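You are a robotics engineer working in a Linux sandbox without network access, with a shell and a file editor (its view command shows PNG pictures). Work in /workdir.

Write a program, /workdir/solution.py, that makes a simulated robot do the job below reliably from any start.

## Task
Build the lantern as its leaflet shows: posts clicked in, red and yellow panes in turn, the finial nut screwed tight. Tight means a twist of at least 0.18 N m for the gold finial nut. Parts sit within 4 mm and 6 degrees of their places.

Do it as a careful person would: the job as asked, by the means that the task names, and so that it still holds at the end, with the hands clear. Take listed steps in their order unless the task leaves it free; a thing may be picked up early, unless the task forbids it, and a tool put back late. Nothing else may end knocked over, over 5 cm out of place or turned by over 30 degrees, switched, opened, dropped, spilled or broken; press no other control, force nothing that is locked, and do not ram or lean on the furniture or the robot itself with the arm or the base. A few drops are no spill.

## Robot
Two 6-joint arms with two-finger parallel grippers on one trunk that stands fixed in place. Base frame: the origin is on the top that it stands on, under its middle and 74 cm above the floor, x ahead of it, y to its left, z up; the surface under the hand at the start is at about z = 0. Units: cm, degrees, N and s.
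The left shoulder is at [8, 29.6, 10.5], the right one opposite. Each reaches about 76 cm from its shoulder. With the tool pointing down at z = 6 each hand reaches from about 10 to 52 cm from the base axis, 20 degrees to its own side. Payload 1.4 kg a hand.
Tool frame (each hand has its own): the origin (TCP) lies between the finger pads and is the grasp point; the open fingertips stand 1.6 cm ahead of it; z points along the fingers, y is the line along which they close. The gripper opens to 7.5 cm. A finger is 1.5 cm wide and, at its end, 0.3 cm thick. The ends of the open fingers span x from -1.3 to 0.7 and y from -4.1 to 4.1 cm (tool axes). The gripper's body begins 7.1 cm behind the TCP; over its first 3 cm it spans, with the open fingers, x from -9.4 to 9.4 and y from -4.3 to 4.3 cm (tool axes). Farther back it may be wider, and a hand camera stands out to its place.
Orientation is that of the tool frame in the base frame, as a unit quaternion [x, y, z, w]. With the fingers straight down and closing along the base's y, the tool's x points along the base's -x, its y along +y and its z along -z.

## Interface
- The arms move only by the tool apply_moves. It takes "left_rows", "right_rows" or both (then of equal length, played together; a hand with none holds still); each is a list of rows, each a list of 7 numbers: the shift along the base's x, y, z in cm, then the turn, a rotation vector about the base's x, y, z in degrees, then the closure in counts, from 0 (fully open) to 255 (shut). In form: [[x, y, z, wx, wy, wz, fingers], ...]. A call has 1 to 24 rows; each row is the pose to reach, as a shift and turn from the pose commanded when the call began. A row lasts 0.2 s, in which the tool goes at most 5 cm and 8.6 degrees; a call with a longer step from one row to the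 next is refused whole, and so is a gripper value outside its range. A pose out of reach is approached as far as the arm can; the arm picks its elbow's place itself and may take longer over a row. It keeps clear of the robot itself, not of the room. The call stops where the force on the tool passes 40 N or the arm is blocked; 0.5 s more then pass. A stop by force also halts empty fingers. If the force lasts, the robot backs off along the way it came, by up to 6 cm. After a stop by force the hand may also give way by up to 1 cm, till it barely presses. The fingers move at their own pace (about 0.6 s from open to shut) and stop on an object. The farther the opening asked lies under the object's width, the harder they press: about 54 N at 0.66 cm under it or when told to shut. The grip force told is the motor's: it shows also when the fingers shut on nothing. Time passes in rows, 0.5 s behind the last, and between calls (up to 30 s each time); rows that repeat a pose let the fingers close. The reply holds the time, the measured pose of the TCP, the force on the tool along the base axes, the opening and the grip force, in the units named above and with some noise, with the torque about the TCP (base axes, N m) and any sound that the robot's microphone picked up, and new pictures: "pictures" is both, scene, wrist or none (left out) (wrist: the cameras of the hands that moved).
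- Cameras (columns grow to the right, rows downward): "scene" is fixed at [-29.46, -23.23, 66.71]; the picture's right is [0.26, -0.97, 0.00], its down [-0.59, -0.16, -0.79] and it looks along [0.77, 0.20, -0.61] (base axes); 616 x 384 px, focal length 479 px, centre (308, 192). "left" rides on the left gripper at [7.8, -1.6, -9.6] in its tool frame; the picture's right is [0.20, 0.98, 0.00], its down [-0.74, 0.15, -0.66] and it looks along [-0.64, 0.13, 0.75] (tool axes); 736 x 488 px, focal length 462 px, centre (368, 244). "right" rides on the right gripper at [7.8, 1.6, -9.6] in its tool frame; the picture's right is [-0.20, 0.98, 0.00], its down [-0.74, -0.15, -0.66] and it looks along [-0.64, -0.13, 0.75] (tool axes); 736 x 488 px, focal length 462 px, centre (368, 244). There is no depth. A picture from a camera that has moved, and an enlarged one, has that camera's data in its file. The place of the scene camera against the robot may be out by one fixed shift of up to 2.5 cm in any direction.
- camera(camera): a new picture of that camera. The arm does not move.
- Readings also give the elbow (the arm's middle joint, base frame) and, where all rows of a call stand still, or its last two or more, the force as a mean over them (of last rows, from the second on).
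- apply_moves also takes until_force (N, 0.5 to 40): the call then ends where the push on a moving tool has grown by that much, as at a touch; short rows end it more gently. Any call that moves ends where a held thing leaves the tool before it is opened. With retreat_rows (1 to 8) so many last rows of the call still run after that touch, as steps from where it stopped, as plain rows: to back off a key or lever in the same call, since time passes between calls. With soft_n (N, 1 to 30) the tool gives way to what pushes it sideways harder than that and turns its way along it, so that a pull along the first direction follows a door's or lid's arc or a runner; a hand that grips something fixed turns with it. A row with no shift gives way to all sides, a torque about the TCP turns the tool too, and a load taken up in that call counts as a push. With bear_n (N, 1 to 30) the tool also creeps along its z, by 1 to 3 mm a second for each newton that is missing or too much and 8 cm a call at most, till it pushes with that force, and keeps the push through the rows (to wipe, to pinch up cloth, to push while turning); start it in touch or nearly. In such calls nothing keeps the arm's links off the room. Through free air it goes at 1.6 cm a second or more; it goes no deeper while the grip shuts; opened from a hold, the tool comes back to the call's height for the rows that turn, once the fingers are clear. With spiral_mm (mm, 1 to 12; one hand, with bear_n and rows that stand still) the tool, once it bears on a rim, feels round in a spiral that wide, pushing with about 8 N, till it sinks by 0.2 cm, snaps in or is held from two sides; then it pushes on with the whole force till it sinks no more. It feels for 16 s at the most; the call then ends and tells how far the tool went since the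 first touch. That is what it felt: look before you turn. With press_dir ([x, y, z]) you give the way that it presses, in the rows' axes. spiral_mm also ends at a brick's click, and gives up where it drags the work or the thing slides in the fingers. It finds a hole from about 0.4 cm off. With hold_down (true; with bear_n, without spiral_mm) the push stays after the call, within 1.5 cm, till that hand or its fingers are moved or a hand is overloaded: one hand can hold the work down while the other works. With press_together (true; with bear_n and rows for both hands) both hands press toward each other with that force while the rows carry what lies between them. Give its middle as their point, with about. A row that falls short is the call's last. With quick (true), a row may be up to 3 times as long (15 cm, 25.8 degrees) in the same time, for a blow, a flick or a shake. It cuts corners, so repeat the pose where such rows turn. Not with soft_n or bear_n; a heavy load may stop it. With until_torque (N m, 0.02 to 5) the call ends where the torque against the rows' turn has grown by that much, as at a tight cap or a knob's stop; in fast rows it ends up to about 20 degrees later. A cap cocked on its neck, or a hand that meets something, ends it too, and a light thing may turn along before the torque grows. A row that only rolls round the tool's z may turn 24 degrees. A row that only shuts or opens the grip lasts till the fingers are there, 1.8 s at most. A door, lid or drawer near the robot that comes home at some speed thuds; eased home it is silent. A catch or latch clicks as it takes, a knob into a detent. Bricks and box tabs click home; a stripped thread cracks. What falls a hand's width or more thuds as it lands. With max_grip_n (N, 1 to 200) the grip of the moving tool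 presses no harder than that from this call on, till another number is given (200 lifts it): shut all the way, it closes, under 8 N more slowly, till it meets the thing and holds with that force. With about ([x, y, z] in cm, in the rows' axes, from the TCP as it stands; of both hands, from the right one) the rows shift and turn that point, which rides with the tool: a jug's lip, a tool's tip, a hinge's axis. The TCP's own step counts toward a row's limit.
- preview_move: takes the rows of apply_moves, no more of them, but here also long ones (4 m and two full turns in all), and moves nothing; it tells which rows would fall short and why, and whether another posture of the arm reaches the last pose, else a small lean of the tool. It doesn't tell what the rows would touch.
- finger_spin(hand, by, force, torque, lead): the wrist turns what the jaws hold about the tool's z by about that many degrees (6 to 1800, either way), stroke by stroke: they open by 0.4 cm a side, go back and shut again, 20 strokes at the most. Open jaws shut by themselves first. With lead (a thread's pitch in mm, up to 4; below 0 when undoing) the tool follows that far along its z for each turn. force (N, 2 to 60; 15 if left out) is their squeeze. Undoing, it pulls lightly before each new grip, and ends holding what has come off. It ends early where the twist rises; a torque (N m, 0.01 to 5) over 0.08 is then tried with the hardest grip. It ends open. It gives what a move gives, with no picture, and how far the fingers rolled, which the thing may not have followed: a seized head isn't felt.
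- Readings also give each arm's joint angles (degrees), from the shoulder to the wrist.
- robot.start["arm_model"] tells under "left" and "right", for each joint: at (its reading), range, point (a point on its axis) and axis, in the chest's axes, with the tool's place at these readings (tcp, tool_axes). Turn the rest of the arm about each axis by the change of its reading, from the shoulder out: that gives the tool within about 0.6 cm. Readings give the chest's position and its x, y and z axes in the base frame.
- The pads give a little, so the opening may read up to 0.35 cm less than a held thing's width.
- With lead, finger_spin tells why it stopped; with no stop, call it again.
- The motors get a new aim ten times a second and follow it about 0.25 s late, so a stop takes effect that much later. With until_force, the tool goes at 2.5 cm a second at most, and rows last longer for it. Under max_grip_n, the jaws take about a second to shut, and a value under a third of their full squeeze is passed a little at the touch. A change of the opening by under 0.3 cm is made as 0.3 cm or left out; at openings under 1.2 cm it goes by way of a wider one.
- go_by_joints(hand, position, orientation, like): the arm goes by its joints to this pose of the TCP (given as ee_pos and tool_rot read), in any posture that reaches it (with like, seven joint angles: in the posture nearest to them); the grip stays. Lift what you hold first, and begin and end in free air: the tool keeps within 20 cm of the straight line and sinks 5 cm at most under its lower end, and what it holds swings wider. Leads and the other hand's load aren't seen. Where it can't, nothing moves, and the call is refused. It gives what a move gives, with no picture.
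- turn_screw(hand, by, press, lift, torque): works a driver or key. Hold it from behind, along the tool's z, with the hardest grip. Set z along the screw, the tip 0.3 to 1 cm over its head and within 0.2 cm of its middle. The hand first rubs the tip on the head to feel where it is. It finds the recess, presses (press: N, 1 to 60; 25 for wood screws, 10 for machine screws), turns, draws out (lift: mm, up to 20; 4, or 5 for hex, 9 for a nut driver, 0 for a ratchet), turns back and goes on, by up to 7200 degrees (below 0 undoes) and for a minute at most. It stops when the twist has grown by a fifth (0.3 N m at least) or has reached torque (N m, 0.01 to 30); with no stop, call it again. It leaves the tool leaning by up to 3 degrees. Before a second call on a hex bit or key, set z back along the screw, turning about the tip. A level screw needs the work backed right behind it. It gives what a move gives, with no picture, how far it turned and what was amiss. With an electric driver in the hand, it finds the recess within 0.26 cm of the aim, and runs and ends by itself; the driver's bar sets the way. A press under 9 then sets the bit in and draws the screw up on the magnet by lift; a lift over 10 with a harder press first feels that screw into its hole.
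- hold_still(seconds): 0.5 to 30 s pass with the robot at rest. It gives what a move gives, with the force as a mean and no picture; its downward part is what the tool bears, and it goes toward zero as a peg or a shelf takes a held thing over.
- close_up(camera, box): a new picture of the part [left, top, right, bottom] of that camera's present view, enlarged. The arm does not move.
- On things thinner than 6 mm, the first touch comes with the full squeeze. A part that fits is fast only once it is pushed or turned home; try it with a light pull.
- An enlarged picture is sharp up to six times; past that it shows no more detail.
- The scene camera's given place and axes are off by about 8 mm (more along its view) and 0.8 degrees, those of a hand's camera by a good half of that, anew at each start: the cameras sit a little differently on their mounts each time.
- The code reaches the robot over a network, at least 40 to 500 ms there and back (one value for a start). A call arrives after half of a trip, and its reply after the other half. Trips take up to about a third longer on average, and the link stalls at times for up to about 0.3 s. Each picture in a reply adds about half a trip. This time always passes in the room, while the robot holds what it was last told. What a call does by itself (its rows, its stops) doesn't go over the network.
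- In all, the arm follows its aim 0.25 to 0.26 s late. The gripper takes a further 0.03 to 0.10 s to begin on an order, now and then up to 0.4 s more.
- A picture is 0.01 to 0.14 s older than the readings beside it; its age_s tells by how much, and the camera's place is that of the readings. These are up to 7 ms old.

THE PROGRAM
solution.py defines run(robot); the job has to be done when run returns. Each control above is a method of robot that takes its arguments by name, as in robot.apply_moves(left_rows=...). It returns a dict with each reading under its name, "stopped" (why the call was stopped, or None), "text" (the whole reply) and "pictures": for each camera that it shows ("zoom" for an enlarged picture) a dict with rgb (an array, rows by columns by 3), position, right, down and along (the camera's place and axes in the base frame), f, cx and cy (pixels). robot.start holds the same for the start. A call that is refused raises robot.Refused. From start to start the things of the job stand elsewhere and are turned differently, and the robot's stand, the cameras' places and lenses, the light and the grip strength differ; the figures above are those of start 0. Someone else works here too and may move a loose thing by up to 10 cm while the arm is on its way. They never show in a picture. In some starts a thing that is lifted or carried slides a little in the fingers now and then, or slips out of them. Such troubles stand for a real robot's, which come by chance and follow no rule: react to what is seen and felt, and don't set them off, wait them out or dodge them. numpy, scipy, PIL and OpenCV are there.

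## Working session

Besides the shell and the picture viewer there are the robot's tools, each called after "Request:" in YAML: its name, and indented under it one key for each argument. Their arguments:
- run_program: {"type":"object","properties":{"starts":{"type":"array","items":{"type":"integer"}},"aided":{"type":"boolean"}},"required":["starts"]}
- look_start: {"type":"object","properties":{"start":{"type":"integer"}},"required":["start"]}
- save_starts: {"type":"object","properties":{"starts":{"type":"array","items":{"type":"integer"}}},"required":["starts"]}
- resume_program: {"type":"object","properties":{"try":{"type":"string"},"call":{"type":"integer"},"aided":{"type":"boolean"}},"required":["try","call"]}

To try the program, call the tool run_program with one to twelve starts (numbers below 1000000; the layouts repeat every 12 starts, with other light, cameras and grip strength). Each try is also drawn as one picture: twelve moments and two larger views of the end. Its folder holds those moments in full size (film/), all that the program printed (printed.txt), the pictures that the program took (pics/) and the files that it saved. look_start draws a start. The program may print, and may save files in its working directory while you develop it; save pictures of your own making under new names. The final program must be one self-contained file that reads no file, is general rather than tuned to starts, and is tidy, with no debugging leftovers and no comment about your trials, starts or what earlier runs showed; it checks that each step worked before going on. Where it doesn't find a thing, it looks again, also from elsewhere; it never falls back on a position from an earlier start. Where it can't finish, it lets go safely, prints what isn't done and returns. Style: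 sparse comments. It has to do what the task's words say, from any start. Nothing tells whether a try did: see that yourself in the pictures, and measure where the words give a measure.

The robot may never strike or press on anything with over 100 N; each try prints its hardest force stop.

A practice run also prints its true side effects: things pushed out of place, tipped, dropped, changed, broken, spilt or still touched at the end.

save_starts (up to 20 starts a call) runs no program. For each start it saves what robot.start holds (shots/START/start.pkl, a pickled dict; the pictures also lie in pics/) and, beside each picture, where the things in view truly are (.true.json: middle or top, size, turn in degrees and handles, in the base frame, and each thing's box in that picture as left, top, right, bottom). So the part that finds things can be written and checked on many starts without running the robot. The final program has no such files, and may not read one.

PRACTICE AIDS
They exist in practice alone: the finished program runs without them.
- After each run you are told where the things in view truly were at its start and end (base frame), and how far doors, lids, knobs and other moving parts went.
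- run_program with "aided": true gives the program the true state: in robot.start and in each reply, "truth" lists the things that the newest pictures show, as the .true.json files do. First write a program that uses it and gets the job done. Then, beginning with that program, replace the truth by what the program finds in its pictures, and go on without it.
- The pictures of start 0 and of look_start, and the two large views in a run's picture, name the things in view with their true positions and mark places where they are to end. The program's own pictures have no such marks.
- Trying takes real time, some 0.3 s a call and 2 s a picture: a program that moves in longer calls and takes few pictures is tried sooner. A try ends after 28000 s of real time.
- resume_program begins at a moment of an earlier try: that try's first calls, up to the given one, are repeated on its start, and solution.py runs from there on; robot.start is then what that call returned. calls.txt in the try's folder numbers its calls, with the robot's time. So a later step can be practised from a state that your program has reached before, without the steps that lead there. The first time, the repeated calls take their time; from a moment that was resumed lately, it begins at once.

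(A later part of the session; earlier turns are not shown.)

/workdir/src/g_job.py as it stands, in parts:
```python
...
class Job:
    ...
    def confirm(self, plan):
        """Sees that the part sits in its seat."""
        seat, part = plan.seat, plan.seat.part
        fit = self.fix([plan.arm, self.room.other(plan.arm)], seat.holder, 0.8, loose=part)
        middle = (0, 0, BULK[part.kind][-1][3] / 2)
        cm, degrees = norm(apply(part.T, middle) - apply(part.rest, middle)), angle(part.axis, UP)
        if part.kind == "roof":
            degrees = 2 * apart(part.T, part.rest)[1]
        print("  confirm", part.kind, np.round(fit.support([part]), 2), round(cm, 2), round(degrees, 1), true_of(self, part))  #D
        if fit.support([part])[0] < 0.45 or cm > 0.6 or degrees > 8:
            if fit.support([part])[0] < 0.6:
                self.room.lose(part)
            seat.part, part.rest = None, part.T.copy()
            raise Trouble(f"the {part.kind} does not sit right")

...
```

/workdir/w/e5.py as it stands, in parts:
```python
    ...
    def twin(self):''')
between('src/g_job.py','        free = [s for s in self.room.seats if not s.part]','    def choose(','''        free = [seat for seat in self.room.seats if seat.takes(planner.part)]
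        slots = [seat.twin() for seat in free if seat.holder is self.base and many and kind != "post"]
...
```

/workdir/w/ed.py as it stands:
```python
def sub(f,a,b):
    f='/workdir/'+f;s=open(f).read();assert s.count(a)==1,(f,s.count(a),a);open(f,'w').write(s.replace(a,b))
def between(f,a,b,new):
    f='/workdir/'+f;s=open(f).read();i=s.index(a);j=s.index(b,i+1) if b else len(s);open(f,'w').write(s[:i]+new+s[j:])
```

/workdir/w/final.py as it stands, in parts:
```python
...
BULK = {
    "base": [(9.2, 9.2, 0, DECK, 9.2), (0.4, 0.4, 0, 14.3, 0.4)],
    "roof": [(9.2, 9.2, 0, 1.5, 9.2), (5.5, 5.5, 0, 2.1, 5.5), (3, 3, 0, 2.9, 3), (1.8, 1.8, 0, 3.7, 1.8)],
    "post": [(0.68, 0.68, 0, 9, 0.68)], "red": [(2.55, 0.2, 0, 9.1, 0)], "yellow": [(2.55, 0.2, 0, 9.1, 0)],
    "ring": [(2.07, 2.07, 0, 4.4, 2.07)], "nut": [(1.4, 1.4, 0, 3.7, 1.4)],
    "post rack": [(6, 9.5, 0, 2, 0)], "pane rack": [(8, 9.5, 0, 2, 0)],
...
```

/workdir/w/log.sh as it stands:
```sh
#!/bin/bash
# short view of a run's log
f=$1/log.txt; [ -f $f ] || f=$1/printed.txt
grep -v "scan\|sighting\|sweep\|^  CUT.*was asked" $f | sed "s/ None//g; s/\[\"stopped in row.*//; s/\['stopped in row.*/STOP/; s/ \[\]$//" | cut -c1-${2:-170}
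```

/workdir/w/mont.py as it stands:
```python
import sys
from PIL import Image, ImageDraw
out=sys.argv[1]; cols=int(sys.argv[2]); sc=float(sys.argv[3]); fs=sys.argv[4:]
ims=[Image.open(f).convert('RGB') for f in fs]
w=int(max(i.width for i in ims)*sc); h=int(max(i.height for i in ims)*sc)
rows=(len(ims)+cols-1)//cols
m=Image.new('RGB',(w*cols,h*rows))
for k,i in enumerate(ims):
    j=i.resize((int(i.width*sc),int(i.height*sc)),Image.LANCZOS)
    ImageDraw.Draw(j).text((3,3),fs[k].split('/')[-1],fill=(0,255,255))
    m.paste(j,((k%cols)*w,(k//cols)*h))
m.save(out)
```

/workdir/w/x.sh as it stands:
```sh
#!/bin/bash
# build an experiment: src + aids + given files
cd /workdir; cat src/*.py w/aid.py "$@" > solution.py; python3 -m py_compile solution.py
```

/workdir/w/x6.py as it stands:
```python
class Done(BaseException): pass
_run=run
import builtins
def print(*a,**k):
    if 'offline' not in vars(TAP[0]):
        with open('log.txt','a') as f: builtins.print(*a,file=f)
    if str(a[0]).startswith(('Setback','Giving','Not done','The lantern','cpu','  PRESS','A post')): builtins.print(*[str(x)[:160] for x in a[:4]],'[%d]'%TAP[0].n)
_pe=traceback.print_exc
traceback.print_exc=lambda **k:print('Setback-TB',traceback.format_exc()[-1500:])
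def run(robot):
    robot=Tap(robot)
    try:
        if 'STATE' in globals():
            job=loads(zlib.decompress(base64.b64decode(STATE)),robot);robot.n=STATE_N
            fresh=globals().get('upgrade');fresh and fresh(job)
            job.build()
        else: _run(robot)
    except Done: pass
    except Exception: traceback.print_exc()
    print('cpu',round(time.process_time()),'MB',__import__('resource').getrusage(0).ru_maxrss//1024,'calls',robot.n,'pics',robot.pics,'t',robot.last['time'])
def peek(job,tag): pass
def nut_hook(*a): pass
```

```bash
cd /workdir && for r in 063_start387 063_start399; do echo == $r; w/log.sh runs/$r 170 | sed -n '/first turn/,$p' | cut -c1-165 | sed 's/ right lag//' | awk 'NR<9 || NR>24'; done; w/log.sh runs/063_start387 200 | grep -B16 "does not sit right" | cut -c1-200
```

```text
== 063_start387
  [810] first turn -60 45 free 0.26 left lag [-0.9  0.9  2.2] F [-7.3  6.9 -5. ] tq [-0.29 -0.36  0.07] w 2.5
    TRUE [('base', -124.0, [27.1, -8.0, 7.2], 0), ('roof', -64.0, [27.1, -8.0, 11.7], 0), ('nut', -172.0, [27.1, -8.0, 16.1], 0)] tips [14.41 14.44 14.93 14.96]
  [812] pull left lag [-0.2  0.2 -2.5] F [ -4.6   5.2 -13.5] tq [-0.23 -0.02  0.04] w 2.5
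    TRUE [('base', -125.0, [27.1, -8.0, 7.2], 1), ('roof', -64.0, [27.2, -8.0, 11.7], 1), ('nut', -172.0, [27.2, -8.1, 16.1], 1)] tips [14.63 14.67 15.14 15.18]
  strokes -70 40 [28.12 -7.74 14.12]
  [820] turn 110 0 left lag [-0.7  0.7  2.6] F [-6.8  5.7 -0.2] tq [-0.1  -0.35  0.05] w 2.48
    TRUE [('base', -126.0, [27.1, -7.8, 7.2], 0), ('roof', -65.0, [27.2, -7.8, 11.7], 0), ('nut', 87.0, [27.2, -7.8, 16.1], 1)] tips [14.48 14.52 15.   15.04]
  [826] turn 109 110 left lag [-0.8  2.2  0.2] F [-7.   5.7 -1.8] tq [-0.14 -0.32  0.08] w 2.69
    TRUE [('base', -127.0, [27.2, -7.6, 7.2], 0), ('roof', -66.0, [27.2, -7.6, 11.7], 0), ('nut', 162.0, [27.2, -7.6, 15.7], 0)] tips [14.04 14.09 14.55 14.6 ]
  [880] turn 110 1095 left lag [0.9 2.9 0.6] F [-6.2  9.3  0. ] tq [-0.37 -0.18  0.09] w 2.52
    TRUE [('base', -127.0, [27.3, -7.6, 7.3], 1), ('roof', -67.0, [27.4, -7.7, 11.8], 1), ('nut', 45.0, [27.4, -7.7, 15.8], 1)] tips [13.96 13.99 14.46 14.5 ]
  [886] turn 109 1204 left lag [-0.1  4.   0.4] F [-4.6  3.8 -1. ] tq [-0.04 -0.24  0.09] w 2.69
    TRUE [('base', -127.0, [27.2, -7.5, 7.2], 0), ('roof', -67.0, [27.3, -7.6, 11.7], 0), ('nut', -64.0, [27.3, -7.6, 15.7], 1)] tips [13.94 13.98 14.43 14.47]
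  [892] turn 109 1313 left lag [0.3 3.9 1.3] F [-6.7  7.  -1.9] tq [-0.12 -0.37  0.1 ] w 2.5
    TRUE [('base', -127.0, [27.2, -7.5, 7.2], 1), ('roof', -67.0, [27.3, -7.6, 11.7], 1), ('nut', -180.0, [27.3, -7.6, 15.6], 1)] tips [14.03 14.06 14.53 14.56]
  [898] turn 109 1423 left lag [-0.8  4.6  1.9] F [-6.8  7.4 -5.3] tq [-0.13 -0.38  0.1 ] w 2.69
    TRUE [('base', -127.0, [27.2, -7.5, 7.2], 0), ('roof', -67.0, [27.2, -7.5, 11.7], 0), ('nut', 71.0, [27.2, -7.5, 15.5], 0)] tips [14.08 14.13 14.59 14.63]
  [904] turn 109 1532 left lag [-0.7  2.8  2.1] F [-5.9  9.2 -7.7] tq [-0.26 -0.22  0.09] w 2.5
    TRUE [('base', -127.0, [27.2, -7.5, 7.2], 0), ('roof', -67.0, [27.3, -7.6, 11.7], 0), ('nut', -44.0, [27.3, -7.6, 15.5], 0)] tips [14.11 14.14 14.62 14.64]
  [910] turn 109 1642 left lag [-0.9  4.3  2.5] F [-7.2  7.6 -1.7] tq [-0.09 -0.36  0.08] w 2.67
    TRUE [('base', -127.0, [27.2, -7.5, 7.2], 0), ('roof', -67.0, [27.2, -7.6, 11.7], 0), ('nut', -152.0, [27.2, -7.5, 15.4], 0)] tips [14.15 14.18 14.65 14.69]
  [916] turn 109 1751 left lag [-0.7  3.3  2.1] F [-2.8 -0.6  0.6] tq [-0.12 -0.42  0.07] w 2.48
    TRUE [('base', -127.0, [27.2, -7.5, 7.2], 0), ('roof', -67.0, [27.3, -7.6, 11.7], 0), ('nut', 89.0, [27.2, -7.5, 15.4], 0)] tips [14.11 14.14 14.62 14.65]
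  [922] turn 109 1860 left lag [-0.6  4.4  2.4] F [-5.6  6.3 -5.8] tq [-0.03 -0.28  0.08] w 2.69
    TRUE [('base', -127.0, [27.2, -7.5, 7.2], 0), ('roof', -67.0, [27.3, -7.6, 11.7], 0), ('nut', -19.0, [27.2, -7.5, 15.4], 0)] tips [14.13 14.18 14.63 14.69]
  CUT left 928 q [-61.  25.  68.  65.   8. -20.] tcp [28.09 -7.26 15.55] cam [18.86 -1.54 21.16] elbow [12.3, 18.59, 34.49] F [ 0.8 -1.8  0.5] ["left joints allow a 
  [928] turn 37 1969 left lag [0. 0. 0.] F [ 0.8 -1.8  0.5] tq [ 0.07 -0.05 -0.04] w 2.5 STOP
    TRUE [('base', -127.0, [27.2, -7.5, 7.2], 0), ('roof', -67.0, [27.2, -7.6, 11.6], 0), ('nut', -62.0, [27.2, -7.5, 15.3], 0)] tips [13.98 13.97 14.49 14.48]
  [930] tighten 1 0.08 left lag [0.1 4.1 0.3] F [ 0.4 -2.4  4.2] tq [0.04 0.   0.19] w 2.5
    TRUE [('base', -127.0, [27.2, -7.5, 7.2], 0), ('roof', -67.0, [27.2, -7.6, 11.6], 0), ('nut', -62.0, [27.2, -7.5, 15.3], 0)] tips [13.95 13.94 14.46 14.45]
  [932] tighten -1 0.08 left lag [0.4 4.3 0.3] F [ 1.9 -3.6  5.5] tq [ 0.1  -0.04  0.24] w 2.5
    TRUE [('base', -127.0, [27.2, -7.5, 7.2], 0), ('roof', -67.0, [27.2, -7.6, 11.6], 0), ('nut', -63.0, [27.2, -7.5, 15.3], 0)] tips [13.95 13.94 14.46 14.46]
  [934] tighten -3 0.08 left lag [-0.6  3.2  0.2] F [-0.1 -0.1  3.9] tq [0.01 0.09 0.35] w 2.5
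    TRUE [('base', -127.0, [27.2, -7.5, 7.2], 0), ('roof', -67.0, [27.2, -7.6, 11.6], 0), ('nut', -64.0, [27.2, -7.5, 15.3], 0)] tips [13.93 13.93 14.45 14.45]
  [936] tighten -5 0.08 left lag [-0.6  3.1  0.2] F [-0.3  1.6  0. ] tq [-0.05  0.01  0.41] w 2.5
    TRUE [('base', -127.0, [27.2, -7.5, 7.2], 0), ('roof', -67.0, [27.2, -7.6, 11.6], 0), ('nut', -66.0, [27.2, -7.5, 15.3], 0)] tips [13.93 13.93 14.45 14.44]
The nut's twist is 0.33 N m.
  [944] fix base: 0.00:0 all 0.93:163 | 0.00:0 all 0.00:0 palm(3.4,0.4) palm(0.0,0.0) base(0.7,0.6)
  confirm nut [ 0.77 29.86] 0.3 1.7 ([0.7, 0.0, 0.1], [27.2, -7.5, 15.3], -66.0, 0)
  review base 0.83 [0.5 2.5] [0.7 0.9]
  review pane rack 0.94 [0.1 0.4] [1.]
  review post rack 0.93 [0.  0.6] [1.]
The lantern is built.
cpu 145 MB 258 calls 966 pics 248 t 1480.4
== 063_start399
  [774] first turn -60 40 free 0.35 left lag [1.6 0.4 3. ] F [-4.5  3.1 -4.3] tq [-0.05 -0.05  0.08] w 2.52
    TRUE [('base', -123.0, [26.7, -8.1, 7.2], 0), ('roof', -63.0, [26.7, -8.2, 11.7], 0), ('nut', -170.0, [27.3, -7.9, 16.3], 1)] tips [14.61 14.62 15.15 15.16]
  [776] pull left lag [1.3 0.5 3. ] F [-4.1  3.8 -3.6] tq [-0.03  0.    0.01] w 2.52
    TRUE [('base', -123.0, [26.7, -8.1, 7.2], 0), ('roof', -63.0, [26.7, -8.2, 11.7], 0), ('nut', -170.0, [27.3, -7.9, 17.0], 1)] tips [15.31 15.32 15.86 15.86]
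  [783] fix base: 0.00:0/0.67:45 all 0.85:217 | 0.45:34/0.77:22 all 0.62:275 | 0.81:15/0.78:81 all 0.48:194 palm(1.3,0.0) palm(1.1,0.1) nut(0.7,0.3) base(1.1,0.0)
  miss [0.25 0.26] ([1.2, 0.3, 0.0], [27.0, -8.0, 16.7], -110.0, 1) ([1.3, 0.2, -0.0], [26.7, -8.1, 7.2], -123.0, 0)
  [792] touch [-0.   -0.    1.17] left lag [-0.1  0.   2.8] F [ 0.3 -1.3  1.7] tq [ 0.02  0.04 -0.01] w 2.52
  [793] touch [0.05 0.02 1.15] left lag [0.3 0.2 4.1] F [-1.3  2.1 -0.7] tq [-0.02 -0.01  0.01] w 2.52
  [822] first turn -60 35 free 0.31 left lag [1.  0.3 2.8] F [-5.3  6.  -4.5] tq [-0.03 -0.04  0.02] w 2.52
    TRUE [('base', -123.0, [26.7, -8.1, 7.2], 0), ('roof', -63.0, [26.7, -8.2, 11.7], 0), ('nut', -170.0, [27.1, -8.3, 16.2], 2)] tips [14.6  14.6  15.1  15.11]
  [824] pull left lag [0.  1.  2.2] F [-2.9  4.5 -4.3] tq [-0.05 -0.02  0.02] w 2.52
    TRUE [('base', -123.0, [26.7, -8.1, 7.2], 0), ('roof', -63.0, [26.7, -8.2, 11.7], 0), ('nut', -170.0, [27.1, -8.2, 16.8], 2)] tips [15.24 15.24 15.74 15.74]
  [831] fix base: 0.00:0/0.69:47 all 0.84:221 | 0.43:34/0.81:21 all 0.67:266 | 0.76:16/0.69:82 all 0.43:195 palm(0.6,0.1) palm(0.3,0.1) nut(0.1,0.5) base(0.2,0.2)
  miss [0.07 0.23] ([1.1, 0.4, 0.0], [27.0, -8.2, 16.7], -111.0, 2) ([1.3, 0.2, -0.0], [26.7, -8.1, 7.2], -123.0, 0)
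  [840] touch [-0.03 -0.04  1.14] left lag [-0.3  0.5  1.7] F [-1.3  1.2 -2.6] tq [-0.05 -0.06  0.01] w 2.52
  [841] touch [ 0.   -0.03  1.13] left lag [-0.3  0.2  3.1] F [-0.4  1.2 -0.7] tq [-0.04  0.03 -0.01] w 2.52
  [842] touch [-0.04  0.09  0.96] left lag [-0.7  1.1  2.9] F [ 0.9 -1.2  0.3] tq [ 0.03 -0.02 -0.05] w 2.52
  [843] touch [-0.03  0.07  0.9 ] left lag [-1.   1.9  3.8] F [-2.   2.1 -1.2] tq [ 0.03  0.01 -0.04] w 2.52
  [844] touch [-0.04 -0.03  0.54] left lag [-1.4  1.6  1.8] F [ 3.4 -6.9  2.7] tq [0.04 0.03 0.04] w 2.52
  [845] touch [ 0.01 -0.03  0.5 ] left lag [-1.2  1.3  2.9] F [ 0.5 -1.7  0.1] tq [ 0.05 -0.01  0.06] w 2.52
  [846] touch [-0.03  0.05  0.21] left lag [-1.5  1.7  1.5] F [ 2.2 -6.8  3.1] tq [ 0.28 -0.03  0.04] w 2.53
  [847] touch [-0.01  0.06  0.19] left lag [-1.6  2.3  2.8] F [ 0.9 -7.3  3.6] tq [ 0.52 -0.2   0.05] w 2.52
  [848] touch [-0.01  0.07  0.14] left lag [-1.7  3.   3.7] F [ 1.8 -5.5  7. ] tq [ 0.55 -0.07 -0.01] w 2.52
  [849] touch [0.03 0.07 0.1 ] left lag [-1.3  3.7  4.8] F [-4.7  4.7 -0.6] tq [ 0.25 -0.35  0.05] w 2.52
  [850] first turn -60 35 free 0.12 left lag [0.5 0.5 1.8] F [-5.9  5.6 -7.1] tq [-0.27 -0.27  0.03] w 2.52
    TRUE [('base', -123.0, [26.8, -8.2, 7.2], 0), ('roof', -63.0, [26.7, -8.2, 11.7], 0), ('nut', -171.0, [26.8, -8.2, 16.1], 0)] tips [14.37 14.37 14.87 14.86]
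  [852] pull left lag [ 0.4  0.9 -3. ] F [ -3.7   5.2 -13.2] tq [-0.25 -0.07  0.04] w 2.52
    TRUE [('base', -123.0, [26.7, -8.1, 7.3], 1), ('roof', -63.0, [26.7, -8.1, 11.8], 1), ('nut', -171.0, [26.8, -8.2, 16.2], 1)] tips [14.58 14.6  15.06 15.08]
  strokes -70 35 [27.87 -7.96 14.11]
  [860] turn 105 0 left lag [-2.3 -0.8  2.2] F [-6.8  5.   0.6] tq [-0.22 -0.4   0.08] w 2.5
    TRUE [('base', -123.0, [26.6, -7.9, 7.2], 0), ('roof', -63.0, [26.6, -7.9, 11.7], 0), ('nut', 86.0, [26.6, -7.9, 16.0], 0)] tips [14.44 14.46 14.95 14.97]
  [866] turn 105 105 left lag [-1.4  1.8  1.8] F [-8.5  6.9 -0.1] tq [-0.09 -0.46  0.09] w 2.67
    TRUE [('base', -125.0, [26.7, -7.7, 7.2], 0), ('roof', -65.0, [26.7, -7.7, 11.7], 0), ('nut', -18.0, [26.7, -7.7, 16.0], 0)] tips [14.37 14.38 14.86 14.87]
  [872] turn 105 210 left lag [-1.   0.2  3. ] F [-6.7  7.7 -1.3] tq [-0.31 -0.32  0.09] w 2.51
    TRUE [('base', -125.0, [26.7, -7.6, 7.3], 1), ('roof', -65.0, [26.8, -7.7, 11.8], 1), ('nut', -131.0, [26.8, -7.7, 16.1], 1)] tips [14.45 14.47 14.94 14.96]
  [878] turn 105 315 left lag [-2.   2.2  2.1] F [-6.5  6.6  0.3] tq [-0.22 -0.3   0.08] w 2.5
    TRUE [('base', -126.0, [26.7, -7.5, 7.2], 0), ('roof', -66.0, [26.7, -7.5, 11.7], 0), ('nut', 131.0, [26.8, -7.5, 16.0], 0)] tips [14.32 14.35 14.8  14.84]
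  [884] turn 105 420 left lag [-1.3  3.8  2. ] F [-6.5  7.8  0.2] tq [-0.2  -0.35  0.08] w 2.68
    TRUE [('base', -126.0, [26.7, -7.5, 7.2], 0), ('roof', -66.0, [26.7, -7.5, 11.7], 0), ('nut', 27.0, [26.7, -7.5, 15.9], 0)] tips [14.27 14.3  14.75 14.78]
  [890] turn 105 525 left lag [-0.7  2.   2.7] F [-6.3  6.6  0.6] tq [-0.26 -0.3   0.07] w 2.51
    TRUE [('base', -127.0, [26.7, -7.5, 7.3], 1), ('roof', -67.0, [26.8, -7.5, 11.8], 1), ('nut', -87.0, [26.8, -7.5, 15.9], 1)] tips [14.32 14.33 14.81 14.82]
  [896] turn 105 630 left lag [-1.9  3.   2.1] F [-6.2  6.8 -1.9] tq [-0.14 -0.33  0.09] w 2.5
    TRUE [('base', -127.0, [26.7, -7.4, 7.2], 0), ('roof', -67.0, [26.6, -7.3, 11.7], 0), ('nut', 176.0, [26.8, -7.4, 15.9], 0)] tips [14.21 14.24 14.7  14.72]
  [902] turn 105 734 left lag [-1.7  4.5  1.9] F [-7.   6.7 -0.1] tq [-0.11 -0.36  0.07] w 2.68
    TRUE [('base', -127.0, [26.7, -7.4, 7.2], 0), ('roof', -68.0, [26.6, -7.3, 11.7], 0), ('nut', 71.0, [26.7, -7.4, 15.8], 0)] tips [14.15 14.18 14.63 14.67]
  [908] turn 105 839 left lag [-1.5  3.2  1.5] F [-4.2  0.8 -0.4] tq [-0.13 -0.32  0.13] w 2.54
    TRUE [('base', -127.0, [26.7, -7.4, 7.2], 1), ('roof', -68.0, [26.7, -7.4, 11.7], 1), ('nut', -40.0, [26.8, -7.4, 15.8], 1)] tips [14.12 14.14 14.61 14.62]
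  [914] turn 104 944 left lag [-1.3  3.4  2.7] F [-2.  -0.1  0.2] tq [-0.05 -0.53  0.11] w 2.5
    TRUE [('base', -127.0, [26.7, -7.4, 7.2], 0), ('roof', -68.0, [26.7, -7.3, 11.7], 0), ('nut', -139.0, [26.8, -7.4, 15.8], 1)] tips [14.23 14.26 14.7  14.74]
  [920] turn 105 1048 left lag [-1.7  5.4  2. ] F [-7.5  8.  -1. ] tq [-0.1  -0.38  0.08] w 2.67
    TRUE [('base', -127.0, [26.7, -7.3, 7.2], 0), ('roof', -68.0, [26.7, -7.3, 11.7], 0), ('nut', 118.0, [26.7, -7.3, 15.7], 0)] tips [14.16 14.19 14.64 14.67]
  [926] turn 105 1153 left lag [-1.5  2.9  3.2] F [-2.6  2.  -0.9] tq [-0.16 -0.42  0.1 ] w 2.5
    TRUE [('base', -127.0, [26.7, -7.4, 7.2], 0), ('roof', -68.0, [26.7, -7.4, 11.7], 0), ('nut', 4.0, [26.8, -7.4, 15.7], 1)] tips [14.29 14.3  14.78 14.79]
  [932] turn 105 1258 left lag [-1.1  4.6  1.2] F [-7.7  6.5 -1.7] tq [ 0.   -0.39  0.08] w 2.5
    TRUE [('base', -127.0, [26.7, -7.3, 7.2], 1), ('roof', -68.0, [26.8, -7.3, 11.7], 1), ('nut', -93.0, [26.8, -7.3, 15.7], 1)] tips [14.08 14.11 14.56 14.59]
  [938] turn 105 1363 left lag [-2.   5.4  2.2] F [-5.5  7.3  0.4] tq [-0.18 -0.29  0.03] w 2.67
    TRUE [('base', -128.0, [26.7, -7.3, 7.2], 0), ('roof', -68.0, [26.7, -7.3, 11.7], 0), ('nut', 163.0, [26.7, -7.3, 15.5], 0)] tips [14.18 14.22 14.65 14.69]
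  [944] turn 105 1468 left lag [-0.9  3.3  3.4] F [ 1.4 -2.9  5.3] tq [-0.2  -0.48  0.04] w 2.51
    TRUE [('base', -128.0, [26.8, -7.4, 7.2], 1), ('roof', -68.0, [26.8, -7.4, 11.7], 1), ('nut', 49.0, [26.8, -7.4, 15.6], 1)] tips [14.31 14.33 14.79 14.81]
  [950] turn 105 1573 left lag [-1.9  3.9  2.4] F [-2.3  1.7 -0.5] tq [-0.16 -0.35  0.05] w 2.5
    TRUE [('base', -128.0, [26.7, -7.3, 7.2], 0), ('roof', -68.0, [26.8, -7.4, 11.7], 0), ('nut', -48.0, [26.7, -7.4, 15.5], 0)] tips [14.21 14.23 14.69 14.71]
  [956] turn 104 1677 left lag [-2.7  3.8  1.8] F [-0.4 -1.9  0.9] tq [ 0.04 -0.02  0.07] w 2.53
    TRUE [('base', -128.0, [26.7, -7.3, 7.2], 0), ('roof', -68.0, [26.7, -7.3, 11.7], 0), ('nut', -144.0, [26.7, -7.3, 15.4], 0)] tips [14.14 14.18 14.62 14.66]
  [962] turn 105 1782 left lag [-0.1  4.2  1.8] F [-6.   6.9 -3.6] tq [-0.19 -0.31  0.09] w 2.69
    TRUE [('base', -128.0, [26.8, -7.4, 7.3], 1), ('roof', -68.0, [26.9, -7.4, 11.8], 1), ('nut', 111.0, [26.9, -7.5, 15.5], 1)] tips [14.14 14.17 14.61 14.64]
  [968] turn 105 1886 left lag [-1.   4.3  2.7] F [-5.2  6.8 -1. ] tq [-0.13 -0.39  0.07] w 2.5
    TRUE [('base', -128.0, [26.7, -7.4, 7.2], 0), ('roof', -68.0, [26.8, -7.4, 11.7], 0), ('nut', 3.0, [26.8, -7.4, 15.4], 0)] tips [14.24 14.26 14.72 14.74]
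  CUT left 974 q [-59.  26.  64.  69.  -9.  18.] tcp [27.79 -7.44 15.7 ] cam [24.39  2.4  21.22] elbow [13.11, 18.21, 34.2] F [ 2.6 -5.3  3.9] ["left joints allow a 
  [974] turn 71 1991 left lag [0. 0. 0.] F [ 2.6 -5.3  3.9] tq [ 0.19 -0.02 -0.13] w 2.49 STOP
    TRUE [('base', -128.0, [26.7, -7.3, 7.2], 0), ('roof', -68.0, [26.8, -7.4, 11.6], 0), ('nut', -60.0, [26.7, -7.3, 15.3], 0)] tips [14.13 14.12 14.61 14.61]
  [976] tighten -38 0.08 left lag [-0.7  2.8  0.6] F [-3.1  4.8  0.6] tq [-0.02  0.06  0.09] w 2.49
    TRUE [('base', -128.0, [26.7, -7.3, 7.2], 0), ('roof', -68.0, [26.8, -7.4, 11.6], 0), ('nut', -60.0, [26.7, -7.3, 15.3], 0)] tips [14.04 14.04 14.53 14.53]
  [978] tighten -40 0.08 left lag [-1.   2.7  0.6] F [ 1.5 -3.3  5.8] tq [0.15 0.   0.27] w 2.49
    TRUE [('base', -128.0, [26.7, -7.3, 7.2], 0), ('roof', -68.0, [26.8, -7.4, 11.6], 0), ('nut', -62.0, [26.7, -7.3, 15.3], 0)] tips [14.05 14.04 14.53 14.53]
  [980] tighten -42 0.08 left lag [-0.2  2.9  0.7] F [-4.4  5.  -0.2] tq [-0.03 -0.27  0.34] w 2.49
    TRUE [('base', -128.0, [26.7, -7.3, 7.2], 0), ('roof', -68.0, [26.8, -7.4, 11.6], 0), ('nut', -63.0, [26.7, -7.3, 15.3], 0)] tips [14.06 14.06 14.55 14.55]
  [982] tighten -44 0.08 left lag [-0.8  2.7  0.9] F [ 3.4 -5.1  7.3] tq [0.14 0.13 0.27] w 2.49
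    TRUE [('base', -128.0, [26.7, -7.3, 7.2], 0), ('roof', -68.0, [26.8, -7.4, 11.6], 0), ('nut', -64.0, [26.7, -7.3, 15.3], 0)] tips [14.07 14.08 14.56 14.57]
  [984] tighten -46 0.08 left lag [-0.5  2.8  0.4] F [-4.3  5.3  0.1] tq [-0.01 -0.1   0.35] w 2.49
    TRUE [('base', -128.0, [26.7, -7.3, 7.2], 0), ('roof', -68.0, [26.7, -7.4, 11.6], 0), ('nut', -66.0, [26.7, -7.3, 15.3], 0)] tips [14.02 14.03 14.5  14.51]
  [986] tighten -48 0.08 left lag [-0.8  2.8  0.5] F [-2.8  2.   1. ] tq [ 0.01 -0.16  0.41] w 2.49
    TRUE [('base', -128.0, [26.7, -7.3, 7.2], 0), ('roof', -68.0, [26.7, -7.4, 11.6], 0), ('nut', -67.0, [26.7, -7.3, 15.3], 0)] tips [14.03 14.04 14.52 14.52]
The nut's twist is 0.33 N m.
  [994] fix base: 0.00:0 all 0.94:173 | 0.00:0 all 0.00:0 palm(5.7,0.8) palm(0.0,0.0) base(1.3,1.2)
  confirm nut [ 0.84 31.04] 0.41 2.2 ([1.0, -0.2, 0.2], [26.7, -7.3, 15.3], -67.0, 0)
  review base 0.91 [0.8 3.5] [0.9 0.9]
  review pane rack 0.94 [0.2 0.2] [0.9]
  review post rack 0.93 [0.4 0.3] [1.]
The lantern is built.
cpu 113 MB 265 calls 1018 pics 252 t 1494.3
  [370] lower -0.1 at [-0.06  0.01  0.05] right lag [-2.  -1.2  1.9] F [0.6 0.4 4.3] tq [-0.15  0.11  0.  ] w 0.31
  [374] fix base: 0.92:193 all 0.92:505 | 0.90:223 all 0.91:550 palm(1.2,0.2) palm(0.4,0.1) base(0.2,0.1)
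  confirm red [ 0.93 91.53] 0.07 0.3 ([1.0, 0.3, 0.0], [21.9, -4.5, 5.7], 56.0, 0)
CHECKPOINT 374 t=505
RED DETOUR [ 35.3 -26.1   0.5] 4.2 right lean 20.0 20.0
  [378] fix pane rack: 1.00:66 all 1.00:201 palm(5.3,0.5) pane rack(0.5,0.1)
  [381] fix pane rack: 1.00:94 all 1.00:272 palm(0.5,0.0) pane rack(0.2,0.0)
  [385] closed right lag [ 0.8 -0.7  0.1] F [-2.1 -0.4 -1.3] tq [-0.04 -0.01  0.  ] w 5.05
  watch 565 13.0 [[23.  0. 26.]] [-40.   8. 105.   5. -48. -56.]
  [391] fix pane rack: 0.99:106/1.00:133 all 0.99:326 | 0.99:179/0.98:63 all 0.98:367 palm(2.3,0.3) palm(4.1,0.4) red(2.5,1.0) pane rack(0.3,0.0)
  [396] fix pane rack: 0.97:130/0.98:132 all 0.98:395 | 0.98:161/0.98:62 all 0.96:338 | 0.97:181/0.99:140 all 0.98:471 palm(0.5,0.3) palm(0.4,0.2) red(1.4,1.0) pane rack(0.2,0.0)
  miss [0.07 0.41] ([1.1, 0.2, -0.0], [34.2, -26.3, 6.9], -93.0, 1)
  [403] creep 0.7 at [ 0.04 -0.05  0.68] right lag [-0.3  0.9  2. ] F [0.5 0.3 0.6] tq [0.05 0.04 0.02] w 5.05
  [404] lower -0.1 at [-0.   -0.05 -0.01] right lag [-0.3  0.4  2.5] F [ 1.1 -0.1  4.6] tq [-0.03  0.1   0.01] w 5.05
  [408] fix pane rack: 0.90:149 all 0.92:375 | 0.94:181 all 0.95:345 palm(0.6,0.2) palm(1.0,0.2) pane rack(0.1,0.0)
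  confirm red [  0.93 119.52] 0.8 3.7 ([1.0, 0.3, -0.8], [34.5, -26.3, 5.1], -93.0, 4)
Setback: the red does not sit right
```

```bash
cd /workdir; python3 w/mont.py /tmp/m.png 2 1 runs/063_start387/f0408_*; grep -h "confirm \(red\|yellow\)" runs/05[2-9]*/log.txt runs/06[03]*/log.txt | sed 's/.*\] \([0-9.]* [0-9.]*\) .*/\1/' | awk '{if($1>0.35) print}' | tr '\n' ';'; w/log.sh runs/063_start387 200 | grep -A22 "does not sit right" | cut -c1-200
```

```text
0.42 1.9;0.68 4.9;0.43 4.7;0.46 1.1;0.45 1.7;0.43 1.7;0.46 3.3;0.47 1.0;0.36 2.2;0.88 3.8;0.36 1.5;0.44 1.4;0.43 1.9;0.44 1.0;0.36 1.4;0.37 2.1;0.39 1.6;0.47 0.8;0.37 1.6;1.01 4.0;0.8 3.7;0.44 0.9;0.5 0.7;Setback: the red does not sit right
  review base 0.85 [0.2 0.1] [0.9 0.9 0.9 0.5 0.9 0.9 0.9 0.7 0.8 0.9]
  review pane rack 0.93 [0.3 0.2] [0.9 1.  1.  0.9 1. ]
  review post rack 0.89 [0.4 0.6] [0.9]
  review roof 0.85 [0.1 0.2] [0.9]
  review nut 0.88 [0.3 0.3] [1.]
CHECKPOINT 433 t=611
RED  [33.8 -5.   1.1] 6.4 right lean 10.0 10.0
  [436] glance pane rack: 0.97:137 all 0.97:245 palm(2.3,0.3) pane rack(0.1,0.1)
  [438] fix pane rack: 0.87:143 all 0.91:263 palm(2.8,0.3) pane rack(0.2,0.0)
  [441] fix pane rack: 0.82:133 all 0.90:285 palm(0.4,0.1) pane rack(0.2,0.2)
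  [444] closed right lag [-2.3  0.  -0.7] F [-3.7 -1.6  1.4] tq [-0.01 -0.01 -0.06] w 0.31
  watch 419 13.5 [[45. 25. 24.]] [-16.   9.  81.  62. -39.  90.]
  [449] fix base: 0.86:161/0.96:79 all 0.91:539 | 0.96:115/0.98:43 all 0.95:292 palm(1.1,0.4) palm(3.9,0.6) red(6.2,1.8) base(0.1,0.0)
  [456] fix base: 0.87:189/0.88:49 all 0.87:588 | 0.91:105/1.00:20 all 0.89:260 | 0.83:238/0.98:56 all 0.87:560 palm(1.2,0.2) palm(0.2,0.1) red(4.3,0.7) base(0.3,0.0)
  miss [0.51 0.82] ([1.0, 0.2, 0.0], [32.7, -5.3, 7.0], -64.0, 1) ([1.1, 0.2, -0.1], [27.1, -8.0, 7.2], -124.0, 0)
  [461] fix base: 0.83:203/0.86:50 all 0.85:581 | 0.98:107/1.00:32 all 0.95:269 | 0.90:236/0.99:111 all 0.92:627 palm(0.8,0.1) palm(0.4,0.0) red(0.8,0.6) base(0.2,0.0)
  miss [0.12 0.77] ([1.0, 0.3, 0.0], [32.8, -5.3, 7.6], -65.0, 1) ([1.0, 0.2, -0.1], [27.1, -8.0, 7.2], -124.0, 0)
  [474] creep 0.7 at [ 0.01 -0.06  0.67] right lag [-0.6 -0.8  2.8] F [0.4 0.5 1.8] tq [-0.01  0.09  0.01] w 0.31
  [475] lower -0.1 at [-0.05  0.01  0.02] right lag [-1.1 -0.8  3.4] F [2.9 2.2 5.6] tq [-0.07  0.08  0.03] w 0.31
  [479] fix base: 0.85:179 all 0.88:536 | 0.88:121 all 0.89:304 palm(1.7,0.1) palm(0.7,0.1) base(0.3,0.0)
  confirm red [ 1.  51.7] 0.3 3.2 ([1.0, 0.2, -0.1], [32.5, -5.4, 5.7], -64.0, 4)
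CHECKPOINT 479 t=656
```

View /tmp/m.png

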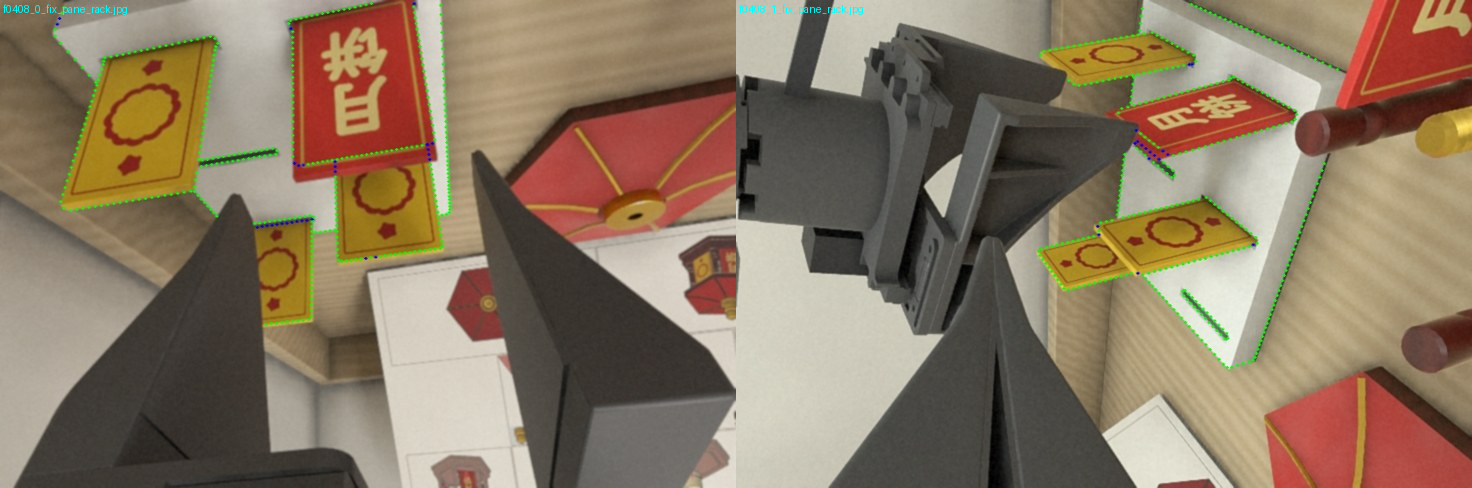

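```bash
cd /workdir && python3 - <<'P'
import sys
sys.path.insert(0,'w')
from ed import *
sub('src/g_job.py','''        middle = (0, 0, BULK[part.kind][-1][3] / 2)
''','''        part.T[2, 3] = max(part.T[2, 3], part.rest[2, 3])
        middle = (0, 0, BULK[part.kind][-1][3] / 2)
''')
P
w/x.sh w/x6.py; cat w/sum.sh
```

```text
#!/bin/bash
# notable lines of a batch
for d in /workdir/runs/$1_*; do echo "== $(basename $d) $(grep -c '^  miss' $d/log.txt) hovers; $(grep twist $d/log.txt)"; grep "CUT\|PRESS\|SHOVE" $d/log.txt | grep -v "was asked\|amount asked" | sed 's/"[a-z]* joints allow[^"]*", //; s/ cam .* F / F /' | cut -c1-${2:-260} | head -5; done
```

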